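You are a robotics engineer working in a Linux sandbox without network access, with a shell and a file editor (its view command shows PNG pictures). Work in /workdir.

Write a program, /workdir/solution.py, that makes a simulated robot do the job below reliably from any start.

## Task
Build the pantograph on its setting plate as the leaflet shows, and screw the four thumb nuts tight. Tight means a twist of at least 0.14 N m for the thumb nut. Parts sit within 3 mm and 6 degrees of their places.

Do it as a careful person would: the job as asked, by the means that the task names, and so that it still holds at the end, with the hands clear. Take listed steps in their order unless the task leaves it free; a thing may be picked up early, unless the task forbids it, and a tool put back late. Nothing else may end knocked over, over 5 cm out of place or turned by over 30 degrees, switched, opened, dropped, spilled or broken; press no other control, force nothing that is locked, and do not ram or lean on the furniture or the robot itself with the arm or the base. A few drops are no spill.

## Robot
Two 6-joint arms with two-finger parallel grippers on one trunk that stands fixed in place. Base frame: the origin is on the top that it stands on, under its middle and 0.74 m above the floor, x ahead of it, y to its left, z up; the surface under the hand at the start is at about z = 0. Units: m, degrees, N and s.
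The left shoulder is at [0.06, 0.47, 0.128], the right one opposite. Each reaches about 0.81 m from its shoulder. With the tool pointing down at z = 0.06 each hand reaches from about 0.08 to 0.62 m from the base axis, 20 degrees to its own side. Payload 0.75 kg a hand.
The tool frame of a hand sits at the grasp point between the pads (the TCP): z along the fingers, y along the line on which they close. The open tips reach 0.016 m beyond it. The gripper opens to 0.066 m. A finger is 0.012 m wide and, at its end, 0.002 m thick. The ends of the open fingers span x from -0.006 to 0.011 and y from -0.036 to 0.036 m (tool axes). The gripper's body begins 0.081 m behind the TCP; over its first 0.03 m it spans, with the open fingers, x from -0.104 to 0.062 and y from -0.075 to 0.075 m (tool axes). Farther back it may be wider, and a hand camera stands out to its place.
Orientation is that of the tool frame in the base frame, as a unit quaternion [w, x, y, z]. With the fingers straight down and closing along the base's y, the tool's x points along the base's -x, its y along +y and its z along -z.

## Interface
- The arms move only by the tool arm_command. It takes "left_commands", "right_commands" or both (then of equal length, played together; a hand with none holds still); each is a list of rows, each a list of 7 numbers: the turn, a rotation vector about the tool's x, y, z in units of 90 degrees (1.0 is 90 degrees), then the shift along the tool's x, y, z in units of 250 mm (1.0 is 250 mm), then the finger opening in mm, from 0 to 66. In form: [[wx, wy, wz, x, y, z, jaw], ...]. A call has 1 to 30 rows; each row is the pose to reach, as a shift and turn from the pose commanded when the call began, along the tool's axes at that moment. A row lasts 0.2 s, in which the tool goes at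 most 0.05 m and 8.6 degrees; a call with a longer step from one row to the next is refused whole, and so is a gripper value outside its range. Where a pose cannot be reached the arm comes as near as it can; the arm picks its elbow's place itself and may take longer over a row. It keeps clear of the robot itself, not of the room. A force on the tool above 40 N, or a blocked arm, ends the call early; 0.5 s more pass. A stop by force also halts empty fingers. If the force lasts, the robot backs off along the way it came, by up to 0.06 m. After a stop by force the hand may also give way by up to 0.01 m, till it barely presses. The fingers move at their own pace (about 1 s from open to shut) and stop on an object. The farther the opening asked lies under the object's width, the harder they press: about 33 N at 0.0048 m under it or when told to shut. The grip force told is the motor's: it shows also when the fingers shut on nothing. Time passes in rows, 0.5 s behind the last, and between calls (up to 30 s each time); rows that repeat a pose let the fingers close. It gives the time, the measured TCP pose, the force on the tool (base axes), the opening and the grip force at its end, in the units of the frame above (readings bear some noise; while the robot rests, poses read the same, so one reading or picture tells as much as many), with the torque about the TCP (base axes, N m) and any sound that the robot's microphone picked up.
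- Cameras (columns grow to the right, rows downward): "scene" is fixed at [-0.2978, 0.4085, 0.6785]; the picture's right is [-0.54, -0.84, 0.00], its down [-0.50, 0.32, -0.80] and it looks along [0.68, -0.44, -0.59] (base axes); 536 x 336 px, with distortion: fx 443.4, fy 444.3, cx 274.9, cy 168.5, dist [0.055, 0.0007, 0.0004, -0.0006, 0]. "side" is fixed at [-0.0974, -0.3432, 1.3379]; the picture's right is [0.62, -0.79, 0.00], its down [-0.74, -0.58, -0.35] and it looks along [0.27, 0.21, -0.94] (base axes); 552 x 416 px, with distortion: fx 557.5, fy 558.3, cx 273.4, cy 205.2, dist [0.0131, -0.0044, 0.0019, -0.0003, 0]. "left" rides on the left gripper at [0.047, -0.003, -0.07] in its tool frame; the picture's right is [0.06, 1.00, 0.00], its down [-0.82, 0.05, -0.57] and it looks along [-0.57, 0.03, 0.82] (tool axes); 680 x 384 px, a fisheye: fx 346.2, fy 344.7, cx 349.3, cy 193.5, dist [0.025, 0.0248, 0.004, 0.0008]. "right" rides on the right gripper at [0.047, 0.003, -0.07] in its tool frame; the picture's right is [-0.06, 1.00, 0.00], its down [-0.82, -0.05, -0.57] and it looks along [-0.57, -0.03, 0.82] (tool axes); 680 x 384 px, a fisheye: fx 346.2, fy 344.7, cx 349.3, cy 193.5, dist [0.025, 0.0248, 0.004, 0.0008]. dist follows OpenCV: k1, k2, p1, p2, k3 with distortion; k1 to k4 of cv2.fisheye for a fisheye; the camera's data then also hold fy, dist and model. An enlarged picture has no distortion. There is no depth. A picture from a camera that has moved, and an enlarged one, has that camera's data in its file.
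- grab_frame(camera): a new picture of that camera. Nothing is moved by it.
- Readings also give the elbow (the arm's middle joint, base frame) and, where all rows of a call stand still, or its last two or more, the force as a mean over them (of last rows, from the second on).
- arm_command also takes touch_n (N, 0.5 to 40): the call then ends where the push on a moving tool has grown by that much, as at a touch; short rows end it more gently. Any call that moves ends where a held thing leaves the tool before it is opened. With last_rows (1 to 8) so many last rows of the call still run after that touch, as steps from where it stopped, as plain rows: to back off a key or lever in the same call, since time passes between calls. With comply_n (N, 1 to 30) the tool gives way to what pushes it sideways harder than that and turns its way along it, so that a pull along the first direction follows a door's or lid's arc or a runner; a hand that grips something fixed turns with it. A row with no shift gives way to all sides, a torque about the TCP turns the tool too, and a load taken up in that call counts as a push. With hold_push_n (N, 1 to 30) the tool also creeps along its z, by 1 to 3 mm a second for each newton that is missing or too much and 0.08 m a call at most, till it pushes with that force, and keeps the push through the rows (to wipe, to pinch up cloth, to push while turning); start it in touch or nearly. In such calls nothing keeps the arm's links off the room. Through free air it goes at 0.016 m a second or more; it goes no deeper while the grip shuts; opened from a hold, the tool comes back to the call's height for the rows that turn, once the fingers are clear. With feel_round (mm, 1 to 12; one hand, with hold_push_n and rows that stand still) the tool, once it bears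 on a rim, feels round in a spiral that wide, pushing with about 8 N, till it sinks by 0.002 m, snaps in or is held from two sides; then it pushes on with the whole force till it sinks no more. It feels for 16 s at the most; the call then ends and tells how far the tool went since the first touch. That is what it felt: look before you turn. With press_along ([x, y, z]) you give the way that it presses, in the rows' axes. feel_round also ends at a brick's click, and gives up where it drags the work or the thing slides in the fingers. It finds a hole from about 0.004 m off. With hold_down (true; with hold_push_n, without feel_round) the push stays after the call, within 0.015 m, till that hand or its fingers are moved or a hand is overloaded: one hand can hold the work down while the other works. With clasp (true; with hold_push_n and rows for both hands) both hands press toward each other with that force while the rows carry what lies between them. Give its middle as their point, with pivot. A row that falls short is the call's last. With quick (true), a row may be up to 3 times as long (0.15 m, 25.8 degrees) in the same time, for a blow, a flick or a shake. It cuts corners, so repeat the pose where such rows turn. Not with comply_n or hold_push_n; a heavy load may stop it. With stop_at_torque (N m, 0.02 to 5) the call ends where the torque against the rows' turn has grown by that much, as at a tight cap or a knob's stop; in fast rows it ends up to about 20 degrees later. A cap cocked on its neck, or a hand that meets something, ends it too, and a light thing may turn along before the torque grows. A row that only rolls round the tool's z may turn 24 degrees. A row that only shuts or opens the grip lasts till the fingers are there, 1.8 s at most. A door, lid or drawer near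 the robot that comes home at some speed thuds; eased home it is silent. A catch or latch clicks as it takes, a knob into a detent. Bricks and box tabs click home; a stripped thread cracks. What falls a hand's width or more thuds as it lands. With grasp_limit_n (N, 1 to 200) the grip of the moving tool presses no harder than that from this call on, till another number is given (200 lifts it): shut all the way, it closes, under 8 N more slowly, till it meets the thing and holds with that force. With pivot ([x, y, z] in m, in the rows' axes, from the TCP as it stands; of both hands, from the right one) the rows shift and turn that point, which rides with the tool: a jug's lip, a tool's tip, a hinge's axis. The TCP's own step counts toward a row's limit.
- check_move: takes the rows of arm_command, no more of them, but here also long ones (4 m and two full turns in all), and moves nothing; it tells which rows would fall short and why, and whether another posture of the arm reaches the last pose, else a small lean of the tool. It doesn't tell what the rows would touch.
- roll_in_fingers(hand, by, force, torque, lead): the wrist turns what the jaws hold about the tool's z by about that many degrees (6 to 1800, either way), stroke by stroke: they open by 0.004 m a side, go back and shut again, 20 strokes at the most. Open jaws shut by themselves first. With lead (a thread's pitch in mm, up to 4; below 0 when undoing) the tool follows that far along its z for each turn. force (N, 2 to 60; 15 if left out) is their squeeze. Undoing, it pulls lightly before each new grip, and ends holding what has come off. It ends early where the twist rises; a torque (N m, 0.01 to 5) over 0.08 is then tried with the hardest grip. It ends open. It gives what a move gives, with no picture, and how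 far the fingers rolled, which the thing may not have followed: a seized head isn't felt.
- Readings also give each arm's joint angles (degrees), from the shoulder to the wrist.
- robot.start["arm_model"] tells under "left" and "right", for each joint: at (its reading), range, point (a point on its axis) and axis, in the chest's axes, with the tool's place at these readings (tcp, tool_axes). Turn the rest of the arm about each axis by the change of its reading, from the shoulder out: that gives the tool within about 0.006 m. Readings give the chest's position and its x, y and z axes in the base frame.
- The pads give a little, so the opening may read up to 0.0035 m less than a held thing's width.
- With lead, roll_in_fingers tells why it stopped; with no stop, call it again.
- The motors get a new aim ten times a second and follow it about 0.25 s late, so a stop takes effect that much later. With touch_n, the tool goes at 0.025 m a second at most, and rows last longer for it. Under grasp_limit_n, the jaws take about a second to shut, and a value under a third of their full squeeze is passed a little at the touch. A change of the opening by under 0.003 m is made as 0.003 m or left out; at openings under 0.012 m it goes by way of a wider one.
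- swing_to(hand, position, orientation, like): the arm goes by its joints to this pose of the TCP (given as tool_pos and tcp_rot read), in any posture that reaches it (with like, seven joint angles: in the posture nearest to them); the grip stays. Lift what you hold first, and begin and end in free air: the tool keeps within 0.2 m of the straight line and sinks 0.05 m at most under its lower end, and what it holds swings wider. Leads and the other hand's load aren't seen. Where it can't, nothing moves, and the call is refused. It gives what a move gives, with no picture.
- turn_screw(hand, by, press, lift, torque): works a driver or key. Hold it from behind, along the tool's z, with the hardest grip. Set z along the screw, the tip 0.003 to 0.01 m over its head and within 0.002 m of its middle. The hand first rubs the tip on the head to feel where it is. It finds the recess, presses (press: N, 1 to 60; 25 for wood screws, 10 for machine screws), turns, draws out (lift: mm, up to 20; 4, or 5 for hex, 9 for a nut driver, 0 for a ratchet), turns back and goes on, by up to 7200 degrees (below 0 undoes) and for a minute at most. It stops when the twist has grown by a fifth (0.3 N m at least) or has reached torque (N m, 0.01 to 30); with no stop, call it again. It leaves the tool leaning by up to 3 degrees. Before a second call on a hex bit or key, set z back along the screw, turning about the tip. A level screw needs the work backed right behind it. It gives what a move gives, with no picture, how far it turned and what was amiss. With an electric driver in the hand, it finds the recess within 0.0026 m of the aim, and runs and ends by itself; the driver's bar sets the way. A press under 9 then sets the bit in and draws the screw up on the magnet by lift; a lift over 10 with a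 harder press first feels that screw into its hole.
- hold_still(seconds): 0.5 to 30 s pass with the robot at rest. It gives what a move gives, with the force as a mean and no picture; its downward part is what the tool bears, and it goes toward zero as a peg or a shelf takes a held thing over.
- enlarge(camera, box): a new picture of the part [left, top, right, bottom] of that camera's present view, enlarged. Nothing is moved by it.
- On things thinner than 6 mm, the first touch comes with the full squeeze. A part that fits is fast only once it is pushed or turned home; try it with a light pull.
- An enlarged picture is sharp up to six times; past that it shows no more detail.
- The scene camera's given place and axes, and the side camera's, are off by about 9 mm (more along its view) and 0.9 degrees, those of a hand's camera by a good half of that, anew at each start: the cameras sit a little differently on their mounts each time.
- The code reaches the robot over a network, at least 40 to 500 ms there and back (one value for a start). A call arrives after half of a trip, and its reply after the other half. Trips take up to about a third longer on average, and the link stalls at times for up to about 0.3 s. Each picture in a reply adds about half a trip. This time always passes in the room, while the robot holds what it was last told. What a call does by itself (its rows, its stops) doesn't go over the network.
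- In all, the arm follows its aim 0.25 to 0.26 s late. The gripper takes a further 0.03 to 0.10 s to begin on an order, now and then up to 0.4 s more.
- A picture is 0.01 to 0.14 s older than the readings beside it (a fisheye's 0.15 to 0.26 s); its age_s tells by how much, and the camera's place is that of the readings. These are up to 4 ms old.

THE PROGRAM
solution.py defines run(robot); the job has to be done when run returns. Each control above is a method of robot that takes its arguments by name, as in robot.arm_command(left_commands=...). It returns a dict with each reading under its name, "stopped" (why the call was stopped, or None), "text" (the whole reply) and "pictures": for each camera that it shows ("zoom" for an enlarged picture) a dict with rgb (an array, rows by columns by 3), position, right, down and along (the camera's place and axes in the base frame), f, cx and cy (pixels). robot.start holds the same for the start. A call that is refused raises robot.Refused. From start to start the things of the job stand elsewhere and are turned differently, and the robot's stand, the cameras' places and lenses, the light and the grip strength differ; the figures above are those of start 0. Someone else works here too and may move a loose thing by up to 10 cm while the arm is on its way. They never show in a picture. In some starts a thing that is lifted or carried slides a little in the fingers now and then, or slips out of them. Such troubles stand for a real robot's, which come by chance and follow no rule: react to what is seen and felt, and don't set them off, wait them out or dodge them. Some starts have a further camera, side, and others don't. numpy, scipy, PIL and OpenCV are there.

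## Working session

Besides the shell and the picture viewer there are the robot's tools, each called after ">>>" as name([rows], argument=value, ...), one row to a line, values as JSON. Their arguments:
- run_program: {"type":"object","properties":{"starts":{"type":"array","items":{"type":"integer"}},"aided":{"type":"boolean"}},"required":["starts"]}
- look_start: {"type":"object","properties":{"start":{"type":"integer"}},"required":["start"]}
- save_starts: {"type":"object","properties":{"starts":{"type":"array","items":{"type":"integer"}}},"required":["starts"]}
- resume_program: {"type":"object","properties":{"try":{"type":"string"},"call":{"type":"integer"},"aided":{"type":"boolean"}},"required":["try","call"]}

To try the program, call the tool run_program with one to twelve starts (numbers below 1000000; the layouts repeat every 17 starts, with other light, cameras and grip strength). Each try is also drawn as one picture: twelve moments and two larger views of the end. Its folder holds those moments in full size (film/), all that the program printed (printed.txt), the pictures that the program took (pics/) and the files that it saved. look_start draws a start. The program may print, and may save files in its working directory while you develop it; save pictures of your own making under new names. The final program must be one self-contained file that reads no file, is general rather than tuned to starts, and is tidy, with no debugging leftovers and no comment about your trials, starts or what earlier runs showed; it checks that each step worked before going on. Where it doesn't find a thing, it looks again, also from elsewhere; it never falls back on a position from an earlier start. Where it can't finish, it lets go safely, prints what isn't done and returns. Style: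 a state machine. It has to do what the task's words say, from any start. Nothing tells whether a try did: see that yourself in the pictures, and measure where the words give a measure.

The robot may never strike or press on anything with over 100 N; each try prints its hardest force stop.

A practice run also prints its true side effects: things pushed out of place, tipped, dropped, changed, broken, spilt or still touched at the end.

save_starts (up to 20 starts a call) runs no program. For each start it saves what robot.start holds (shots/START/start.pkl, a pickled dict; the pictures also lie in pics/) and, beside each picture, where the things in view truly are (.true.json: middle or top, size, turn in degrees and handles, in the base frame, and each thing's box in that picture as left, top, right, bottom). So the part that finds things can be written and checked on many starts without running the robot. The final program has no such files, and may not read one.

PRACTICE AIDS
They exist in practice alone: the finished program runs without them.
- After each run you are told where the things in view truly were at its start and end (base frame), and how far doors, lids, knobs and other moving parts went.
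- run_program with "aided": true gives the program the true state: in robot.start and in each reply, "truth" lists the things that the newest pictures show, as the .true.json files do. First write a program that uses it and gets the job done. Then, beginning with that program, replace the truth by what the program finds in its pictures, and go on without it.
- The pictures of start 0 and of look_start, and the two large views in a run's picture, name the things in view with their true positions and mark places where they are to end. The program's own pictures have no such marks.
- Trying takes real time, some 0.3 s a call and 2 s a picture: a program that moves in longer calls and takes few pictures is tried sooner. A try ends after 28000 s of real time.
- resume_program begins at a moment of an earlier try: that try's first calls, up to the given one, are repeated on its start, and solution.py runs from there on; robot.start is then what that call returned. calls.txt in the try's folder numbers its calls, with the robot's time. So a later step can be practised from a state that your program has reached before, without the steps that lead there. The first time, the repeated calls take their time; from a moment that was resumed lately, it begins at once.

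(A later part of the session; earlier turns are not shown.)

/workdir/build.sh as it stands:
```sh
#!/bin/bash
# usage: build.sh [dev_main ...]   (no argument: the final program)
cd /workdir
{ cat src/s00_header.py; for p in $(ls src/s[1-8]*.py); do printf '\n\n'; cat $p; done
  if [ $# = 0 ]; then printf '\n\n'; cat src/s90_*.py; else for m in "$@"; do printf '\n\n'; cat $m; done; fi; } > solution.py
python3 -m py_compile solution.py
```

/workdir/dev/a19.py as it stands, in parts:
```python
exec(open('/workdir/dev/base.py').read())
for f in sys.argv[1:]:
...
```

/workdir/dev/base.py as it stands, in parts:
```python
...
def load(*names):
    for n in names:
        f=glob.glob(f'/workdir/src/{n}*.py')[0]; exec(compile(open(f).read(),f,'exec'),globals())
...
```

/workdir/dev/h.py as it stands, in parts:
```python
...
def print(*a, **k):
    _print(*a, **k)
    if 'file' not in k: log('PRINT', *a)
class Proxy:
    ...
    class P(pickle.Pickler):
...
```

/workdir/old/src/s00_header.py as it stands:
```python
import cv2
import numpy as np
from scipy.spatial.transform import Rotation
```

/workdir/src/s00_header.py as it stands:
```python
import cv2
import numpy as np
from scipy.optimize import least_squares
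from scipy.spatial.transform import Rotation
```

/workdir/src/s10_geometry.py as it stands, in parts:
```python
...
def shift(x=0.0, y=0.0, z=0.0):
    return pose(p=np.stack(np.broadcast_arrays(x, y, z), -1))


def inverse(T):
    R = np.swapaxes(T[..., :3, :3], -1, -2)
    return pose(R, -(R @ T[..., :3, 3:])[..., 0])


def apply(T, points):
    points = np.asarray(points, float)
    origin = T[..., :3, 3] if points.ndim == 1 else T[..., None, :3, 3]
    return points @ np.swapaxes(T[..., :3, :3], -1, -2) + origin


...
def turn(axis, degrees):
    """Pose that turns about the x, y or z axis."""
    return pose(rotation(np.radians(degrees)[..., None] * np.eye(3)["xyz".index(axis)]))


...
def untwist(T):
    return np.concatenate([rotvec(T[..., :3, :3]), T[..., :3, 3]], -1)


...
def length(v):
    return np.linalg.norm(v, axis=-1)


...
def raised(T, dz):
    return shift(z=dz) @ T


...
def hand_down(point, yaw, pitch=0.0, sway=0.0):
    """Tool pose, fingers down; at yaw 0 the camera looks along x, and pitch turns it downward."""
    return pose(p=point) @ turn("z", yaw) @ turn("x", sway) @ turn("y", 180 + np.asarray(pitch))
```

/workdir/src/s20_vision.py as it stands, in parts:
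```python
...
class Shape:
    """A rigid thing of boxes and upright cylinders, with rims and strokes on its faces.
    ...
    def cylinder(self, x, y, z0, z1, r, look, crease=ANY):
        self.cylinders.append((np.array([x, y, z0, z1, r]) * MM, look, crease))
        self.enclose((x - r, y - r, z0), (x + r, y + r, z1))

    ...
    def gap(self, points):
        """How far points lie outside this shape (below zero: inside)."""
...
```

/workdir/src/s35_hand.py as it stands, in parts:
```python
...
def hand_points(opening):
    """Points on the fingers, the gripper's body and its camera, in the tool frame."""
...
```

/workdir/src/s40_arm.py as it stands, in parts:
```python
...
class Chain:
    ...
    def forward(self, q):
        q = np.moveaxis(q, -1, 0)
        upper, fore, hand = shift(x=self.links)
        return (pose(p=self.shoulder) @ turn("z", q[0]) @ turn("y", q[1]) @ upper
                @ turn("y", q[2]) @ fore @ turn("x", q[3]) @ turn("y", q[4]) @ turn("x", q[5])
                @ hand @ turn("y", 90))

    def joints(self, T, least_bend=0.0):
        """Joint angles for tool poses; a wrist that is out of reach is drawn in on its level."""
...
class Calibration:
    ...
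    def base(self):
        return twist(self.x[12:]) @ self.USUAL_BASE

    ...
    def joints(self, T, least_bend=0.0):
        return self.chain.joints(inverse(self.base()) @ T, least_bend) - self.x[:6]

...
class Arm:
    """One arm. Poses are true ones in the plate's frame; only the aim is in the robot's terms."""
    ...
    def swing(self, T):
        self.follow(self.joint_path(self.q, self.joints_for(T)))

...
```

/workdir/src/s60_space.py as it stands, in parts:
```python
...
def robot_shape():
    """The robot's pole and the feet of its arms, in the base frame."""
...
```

```bash
cd /workdir; ls runs/032_start1 | grep -v -E "^(o0|o1|v0|v1|state)" ; ls runs/032_start1/film | head -20; grep -E "#103[0-9]|#1022|#102[0-9]" runs/032_start1/log.txt | cut -c1-330; H=380 ./mont runs/032_start4/film/$(ls runs/032_start4/film | sed -n 8p) runs/032_start1/film/$(ls runs/032_start1/film | sed -n 11p)
```

```text
calls.txt
film
film.png
log.txt
pics
printed.txt
solution.py
00_0s.png
01_53s.png
02_137s.png
03_220s.png
04_345s.png
05_535s.png
06_823s.png
07_1013s.png
08_1245s.png
09_1538s.png
10_2108s.png
11_2367s.png
[ 1777 #1022]   plate at seat [ 0.08 -0.41  0.04] [ 0.01 -0.06 -0.06]
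[ 1777 #1022]   refit nut sup 0.82 n 186 moved [ 0.32  0.39 -0.44] [ 0.24  0.27 -0.01]
[ 1777 #1022] choose nut D right w 65.7
[ 1777 #1022] inspect nut A right w 65.7
[ 1787 #1028]   locate nut sup 0.94 n 191 at [-159.07 -351.84  -10.93] tilt 41.5 gap -0.6
[ 1787 #1028]   plan nut A right part [-154.63 -351.86  -15.95] [-47.6  -20.65 125.52] lean 8 FINAL
[ 1787 #1028] pick nut A right w 65.7
[ 1793 #1031]   refit nut sup 0.82 n 93 moved [ 0.13  0.1  -0.01] [ 0.   -0.01  0.04]
[ 1796 #1032] REFUSED swing_to it found no way there; nothing moved
[ 1799 #1035] PRINT pick: the right arm stopped: stopped (right hand): the arm was blocked (hand on the robot's body); the commanded pose is now the measured one
[ 1799 #1035] recover nut A right w 35.7
[ 1802 #1037] choose nut A right w 35.7
[ 1802 #1037] inspect nut A right w 35.7
```

View /workdir/tmp/a.png

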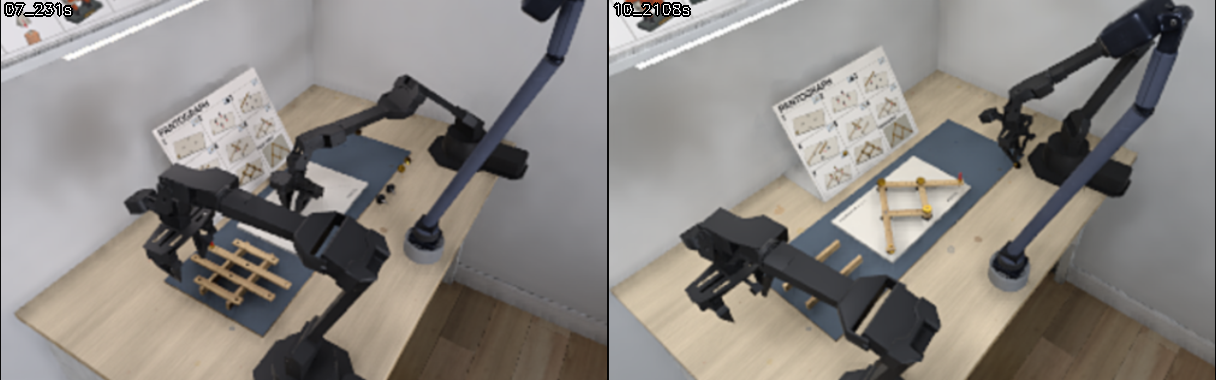

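```bash
cd /workdir; cat > dev/p1.py <<'E'
import pickle
def run(robot):
    a = Arm(robot, 'right'); rng = np.random.default_rng(0); out = []
    a.swing(a.calibration.base() @ hand_down((0.25, -0.25, 0.16), 60))
    def probe(T):
        q = a.chain.joints(T)
        if ((q < a.LIMITS[:, 0]) | (q > a.LIMITS[:, 1])).any(): return
        path = a.chain.forward(a.q + (a.chain.joints(raised(T, .0)) - a.q) * np.linspace(0, 1, 7)[1:, None])
        x = untwist(inverse(a.aim) @ path)
        if np.abs(q[5] - a.q[5]) > 150 or length(x[:, :3]).max() > 3: return
        rows = np.c_[x[:, :3] / (np.pi / 2), x[:, 3:] / 0.25, np.full(len(x), 36)]
        try: r = robot.check_move(right_commands=rows.tolist())
        except robot.Refused as e: print('refused', e); return
        out.append((T, q, {k: v for k, v in r.items() if k != 'pictures'}))
    while len(out) < 160:
        r, h = rng.uniform(.11, .2), rng.uniform(-10, 90)
        probe(hand_down((.06 + r * np.cos(np.radians(h)), -.47 + r * np.sin(np.radians(h)), rng.uniform(.02, .05)), rng.uniform(-180, 180), rng.uniform(-30, 30)))
    while len(out) < 260:
        r, h = rng.uniform(.05, .16), rng.uniform(-70, 10)
        probe(hand_down((r * np.cos(np.radians(h)), r * np.sin(np.radians(h)), rng.uniform(.02, .1)), rng.uniform(-180, 180), rng.uniform(-30, 30)))
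    pickle.dump(out, open('probe.pkl', 'wb'))
E
./build.sh dev/p1.py
```

```text
(no output)
```

>>> run_program(starts=[1])

```text
start 1: the program ran to its end; ended at 77 s after 261 calls; force stops 0; side effects: none; picture: runs/035_start1/film.png
truly, at the start (base frame, m): long bar middle [0.371, 0.296, 0.035], turned -4.0 degrees; short bar middle [0.365, 0.201, 0.035], turned -4.0 degrees; pencil bar middle [0.356, 0.249, 0.043], turned -4.0 degrees; short bar middle [0.374, 0.344, 0.035], turned -4.0 degrees; joint post middle [0.331, -0.354, 0.028], turned 119.0 degrees; joint post middle [0.401, -0.478, 0.011], turned 156.0 degrees; joint post middle [0.261, -0.251, 0.028], turned -21.0 degrees; joint post middle [0.38, -0.384, 0.028], turned -125.0 degrees; thumb nut middle [0.17, -0.375, 0.01], turned 27.0 degrees; thumb nut middle [0.19, -0.284, 0.015], turned 45.0 degrees; thumb nut middle [0.469, -0.392, 0.015], turned 122.0 degrees; thumb nut middle [0.448, -0.344, 0.015], turned -59.0 degrees; setting plate middle [0.35, -0.034, 0.026], turned -94.0 degrees; pantograph board middle [0.35, -0.034, 0.016], turned -94.0 degrees; pantograph leaflet middle [0.625, -0.135, 0.133], turned -94.0 degrees
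truly, at the end (base frame, m): long bar middle [0.371, 0.296, 0.035], turned -4.0 degrees; short bar middle [0.365, 0.201, 0.035], turned -4.0 degrees; pencil bar middle [0.356, 0.249, 0.043], turned -4.0 degrees; short bar middle [0.374, 0.344, 0.035], turned -4.0 degrees; joint post middle [0.331, -0.354, 0.028], turned 119.0 degrees; joint post middle [0.401, -0.478, 0.011], turned 156.0 degrees; joint post middle [0.261, -0.251, 0.028], turned -21.0 degrees; joint post middle [0.38, -0.384, 0.028], turned -125.0 degrees; thumb nut middle [0.17, -0.375, 0.01], turned 27.0 degrees; thumb nut middle [0.19, -0.284, 0.015], turned 45.0 degrees; thumb nut middle [0.469, -0.392, 0.015], turned 122.0 degrees; thumb nut middle [0.448, -0.344, 0.015], turned -59.0 degrees; setting plate middle [0.35, -0.034, 0.026], turned -94.0 degrees; pantograph board middle [0.35, -0.034, 0.016], turned -94.0 degrees; pantograph leaflet middle [0.625, -0.135, 0.133], turned -94.0 degrees
```

```bash
cd /workdir; cat > dev/a20.py <<'E'
exec(open('/workdir/dev/base.py').read())
import re, collections
out=pickle.load(open('runs/035_start1/probe.pkl','rb'))
print(out[0][2].keys())
c=collections.Counter(re.sub(r'[-\d.]+','N',o[2]['text'])[:420] for o in out)
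for k,v in c.most_common(8): print(v,k)
E
python3 dev/a20.py
```

```text
dict_keys(['stopped', 'text', 'right hand would fall short'])
137 every row is in reach
49 right hand would fall short: row N (row N: the arm would meet the robot's body; short by N m and N degrees; no clear posture reaches the last pose from here; it does with the tool turned by [N, N, N] degrees about the base axes)
40 right hand would fall short: row N (row N: the arm would meet the robot's body; short by N m and N degrees; no clear posture reaches the last pose from here)
32 right hand would fall short: row N, N (row N: the arm would meet the robot's body; short by N m and N degrees; no clear posture reaches the last pose from here)
1 right hand would fall short: row N, N (row N: the arm would meet the robot's body; short by N m and N degrees; no clear posture reaches the last pose from here; it does with the tool turned by [N, N, N] degrees about the base axes)
1 right hand would fall short: row N (row N: joint N at its end (N is at the shoulder); short by N m and N degrees; another posture of the arm reaches the last pose)
```

```bash
cd /workdir; cat > dev/a20.py <<'E'
exec(open('/workdir/dev/base.py').read())
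out=pickle.load(open('runs/035_start1/probe.pkl','rb'))
T=np.array([o[0] for o in out]); q=np.array([o[1] for o in out]); bad=np.array(["body" in o[2]['text'] for o in out])
H=hand_points(.0655); P=apply(T,H)
def rep(name,g,b):
    o=np.argsort(g); print(name,''.join('X' if x else '.' for x in b[o]),'\n  max bad %.0f min ok %.0f'%(g[b].max()*1e3,g[~b].min()*1e3))
g=robot_shape().gap(P)
rep('foot',g[:160].min(1),bad[:160]); rep('pole',g[160:].min(1),bad[160:])
for i in np.where(bad&(g.min(1)>.012))[0]: print(i,q[i].round(0),(T[i,:3,3]*1e3).round(0),'gap %.0f'%(g[i].min()*1e3),H[g[i].argmin()]*1e3)
for r0,h0,r1 in ((45,40,25),(50,60,25),(55,90,25),(50,90,35),(50,90,45),(60,100,35),(45,100,20)):
    s=Shape(1.); s.cylinder(0,0,0,h0,r0,None); s.cylinder(0,0,0,800,r1,None); rep(str((r0,h0,r1)),s.gap(P[160:]).min(1),bad[160:])
E
python3 dev/a20.py
```

```text
foot XXXXXXXXXXXXX.XXXX.XXXXXXXXXXXXXXXXXXXXXXXXXXXXXXXXXXXXXXXXXXXX.X.XXXXXXXX..XX.X.XXX.X.XX.XXX.XXX...X.X..X......XX.............................................. 
  max bad 27 min ok -27
pole XXX.XXXX.XXXXXX.XXXXXXX.XXXX.XX.X..X.........X.XXX.................................................. 
  max bad -34 min ok -57
4 [ 30. -98. 142.  -2.  47. -48.] [ 211. -387.   24.] gap 20 [12.3  43.35 -4.  ]
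11 [  34. -101.  141.    6.   48.  -73.] [ 197. -356.   36.] gap 26 [12.3  43.35 -4.  ]
35 [   8.  -99.  144.   31.   52. -118.] [ 201. -368.   35.] gap 19 [12.3  43.35 -4.  ]
130 [-26. -99. 141.  21.  51.  71.] [ 238. -496.   37.] gap 27 [ -8.7  -43.35  -4.  ]
155 [ 27. -99. 141. -15.  54. -61.] [ 223. -434.   37.] gap 17 [ 2.35 39.91  4.  ]
(45, 40, 25) XXX.XXXX.XXXXXXX.XXXXXX.XXXX.XX.X..X........X.X.XX.................................................. 
  max bad 1 min ok -22
(50, 60, 25) XXXXXXX.XXX.XXXXXX.XXXXXXX.XXXX.X.X..X.........X.X.................................................. 
  max bad 1 min ok -22
(55, 90, 25) XXXXXXXXXXXXXXX.XXXX.XXXXXXXX.XXX.X.................X............................................... 
  max bad -2 min ok -22
(50, 90, 35) XXXXXXXX.XXX.XXXXXXX.XXXXXX.XXX.X........X..X..X.X.................................................. 
  max bad -9 min ok -32
(50, 90, 45) XXX.XXXX.XXXXXXX.XXXXXX.XXXX.XX.XX...........X.XXX.................................................. 
  max bad -19 min ok -42
(60, 100, 35) XXXXXXXXXXXX.XXXXX.XXXXXXX.XXX.XXX..X.................X............................................. 
  max bad -9 min ok -32
(45, 100, 20) XXXXXXXXXXXXXXXX.XXXX.X.XXXXX.XXXX..X..................X............................................ 
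  max bad 6 min ok -17
```

```bash
cd /workdir; cat > dev/a20.py <<'E'
exec(open('/workdir/dev/base.py').read())
import itertools
out=pickle.load(open('runs/035_start1/probe.pkl','rb'))[:160]
T=np.array([o[0] for o in out]); q=np.array([o[1] for o in out]); bad=np.array(["body" in o[2]['text'] for o in out])
res=[]
for op in (.0655,.036):
  H=hand_points(op); P=apply(T,H)
  for r0,h0,r1,h1,r2 in itertools.product((100,112,125),(15,25),(50,65,80,95),(80,120,170),(20,35,50)):
    s=Shape(1.); s.cylinder(60,-470,0,h0,r0,None); s.cylinder(60,-470,0,h1,r1,None); s.cylinder(60,-470,0,400,r2,None)
    g=s.gap(P).min(1); res.append(((g[~bad]<g[bad].max()).sum(),round(g[bad].max()*1e3),op,r0,h0,r1,h1,r2))
for r in sorted(res)[:8]: print(r)
H=hand_points(.0655); P=apply(T,H); g=robot_shape().gap(P).min(1)
L=apply(inverse(shift(.06,-.47,0)@turn('z',q[:,0]))@T,H)
for i in np.where(bad&(g>.004))[0]:
    k=length(L[i,:,:2])+(L[i,:,2]<.06); print(i,q[i].round(0),'gap %.0f'%(g[i]*1e3),H[k.argmin()]*1e3,(L[i,k.argmin()]*1e3).round(0))
print('ok with j4<60'); print(q[~bad&(q[:,4]<60)].round(0))
E
python3 dev/a20.py
```

```text
(np.int64(12), 12, 0.0655, 125, 15, 95, 80, 50)
(np.int64(17), 7, 0.036, 112, 25, 95, 120, 50)
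(np.int64(18), 7, 0.036, 125, 25, 95, 120, 50)
(np.int64(18), 13, 0.0655, 112, 25, 95, 80, 50)
(np.int64(19), 7, 0.0655, 112, 25, 95, 120, 20)
(np.int64(19), 7, 0.0655, 112, 25, 95, 120, 35)
(np.int64(19), 7, 0.0655, 112, 25, 95, 120, 50)
(np.int64(19), 25, 0.0655, 112, 15, 80, 80, 20)
4 [ 30. -98. 142.  -2.  47. -48.] gap 20 [ 30.  75. -81.] [ 97.  23. 106.]
6 [  30. -104.  143.   -8.   51.   94.] gap 11 [ 30. -75. -81.] [ 84.  14. 115.]
8 [  38. -106.  146.  -30.   53.  105.] gap 7 [  30.  -75. -115.] [ 71. -11. 142.]
11 [  34. -101.  141.    6.   48.  -73.] gap 26 [  30.   75. -115.] [ 93.   7. 148.]
31 [ 70. -96. 142.  18.  50.  57.] gap 9 [ 30. -75. -81.] [ 84.  29. 108.]
35 [   8.  -99.  144.   31.   52. -118.] gap 19 [ 30.  75. -81.] [86. 13. 97.]
45 [ 43. -97. 138.  19.  64.  41.] gap 11 [ 30. -75. -81.] [ 86.  10. 134.]
74 [  23. -103.  143.   -2.   57.  -16.] gap 10 [ 66.  22. -68.] [ 79.  -3. 112.]
75 [  25. -100.  140.   18.   64.   41.] gap 7 [ 30. -75. -81.] [ 76.   6. 136.]
83 [ 21. -92. 136.  -2.  70.  -3.] gap 5 [ 66.  22. -68.] [ 89.  14. 131.]
85 [  75. -105.  146.    1.   53.   12.] gap 5 [ 66. -22. -68.] [ 69.  -5. 101.]
126 [ 12. -94. 137.  14.  67.  27.] gap 4 [ 19.3  -70.75 -39.  ] [ 91. -13.  90.]
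127 [  43. -100.  143.  -11.   50.  -66.] gap 9 [ 30.  75. -81.] [ 82. -25. 112.]
130 [-26. -99. 141.  21.  51.  71.] gap 27 [   0.  -75. -115.] [ 99.  17. 147.]
139 [  18. -101.  141.   22.   60.   53.] gap 11 [ 30. -75. -81.] [ 75.  32. 133.]
140 [  -3. -104.  144.    2.   51.   70.] gap 5 [ 30. -75. -81.] [ 75.   8. 115.]
155 [ 27. -99. 141. -15.  54. -61.] gap 17 [ 30.  75. -81.] [ 87. -28. 122.]
ok with j4<60
[[  83. -102.  142.    0.   50.  -81.]
 [  68. -112.  146.   -9.   44. -147.]
 [  22. -105.  143.  -24.   45. -102.]
 [  73.  -99.  138.  -18.   55.  -69.]
 [  23.  -88.  134.  -10.   55.  -32.]
 [  33. -107.  149.    8.   39.  -35.]
 [  77.  -89.  137.    1.   60.    2.]
 [  29.  -96.  136.   -8.   56.  133.]
 [ 101.  -88.  137.  -33.   56.  -49.]
 [  14. -121.  155.    9.   33.  -18.]
 [  50.  -91.  137.   -2.   48.  -24.]
 [  37.  -94.  134.    7.   58. -146.]
 [ -17.  -98.  142.   29.   49. -108.]
 [  -3. -103.  144.    1.   45.  -10.]
 [  41.  -96.  138.  -14.   51.  -67.]
 [  85.  -93.  136.  -21.   58.  -51.]
 [  72. -106.  142.   -5.   46.   28.]
 [  61. -112.  146.   -4.   48. -157.]
 [  11. -102.  139.   -2.   55.  -49.]
 [  70. -103.  141.    5.   50.  114.]
 [   7.  -86.  132.  -14.   58.  -33.]
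 [  46.  -96.  138.    0.   53.    1.]
 [  36. -117.  150.    7.   43.  -24.]
 [  48. -107.  146.  -22.   40.   64.]
 [  51.  -99.  141.    1.   47.  -28.]
 [  50.  -88.  135.    6.   57.   17.]
 [  39.  -88.  134.   -6.   58.  -16.]
 [   4.  -95.  140.   -8.   44.   84.]
 [   1. -112.  150.   -7.   31.   15.]
 [  -8.  -99.  138.   -0.   51.   28.]
 [  63. -116.  151.   24.   42.  -62.]
 [  82.  -98.  142.   -9.   45.   82.]
 [  58.  -97.  142.   21.   40.  -82.]
 [ -19.  -94.  135.   19.   59. -129.]
 [  32.  -85.  130.   -7.   56.  -21.]
 [  56.  -85.  130.   -4.   60.  -10.]
 [  63.  -88.  135.   18.   57. -140.]
 [  61.  -93.  136.   21.   59.   49.]
 [  76.  -99.  142.  -13.   44. -104.]
 [  66.  -99.  139.   -5.   53.  -55.]
 [  29.  -98.  138.   20.   53.   75.]
 [  59.  -96.  141.  -17.   48.  111.]
 [  58.  -95.  134.   -4.   55.  134.]
 [   3. -100.  139.   -0.   51.   38.]
 [  28.  -99.  143.   -1.   45. -138.]
 [  57. -117.  152.  -21.   38.   48.]
 [  53. -118.  149.    2.   52.  -15.]
 [  29.  -86.  133.  -13.   58.  -29.]]
```

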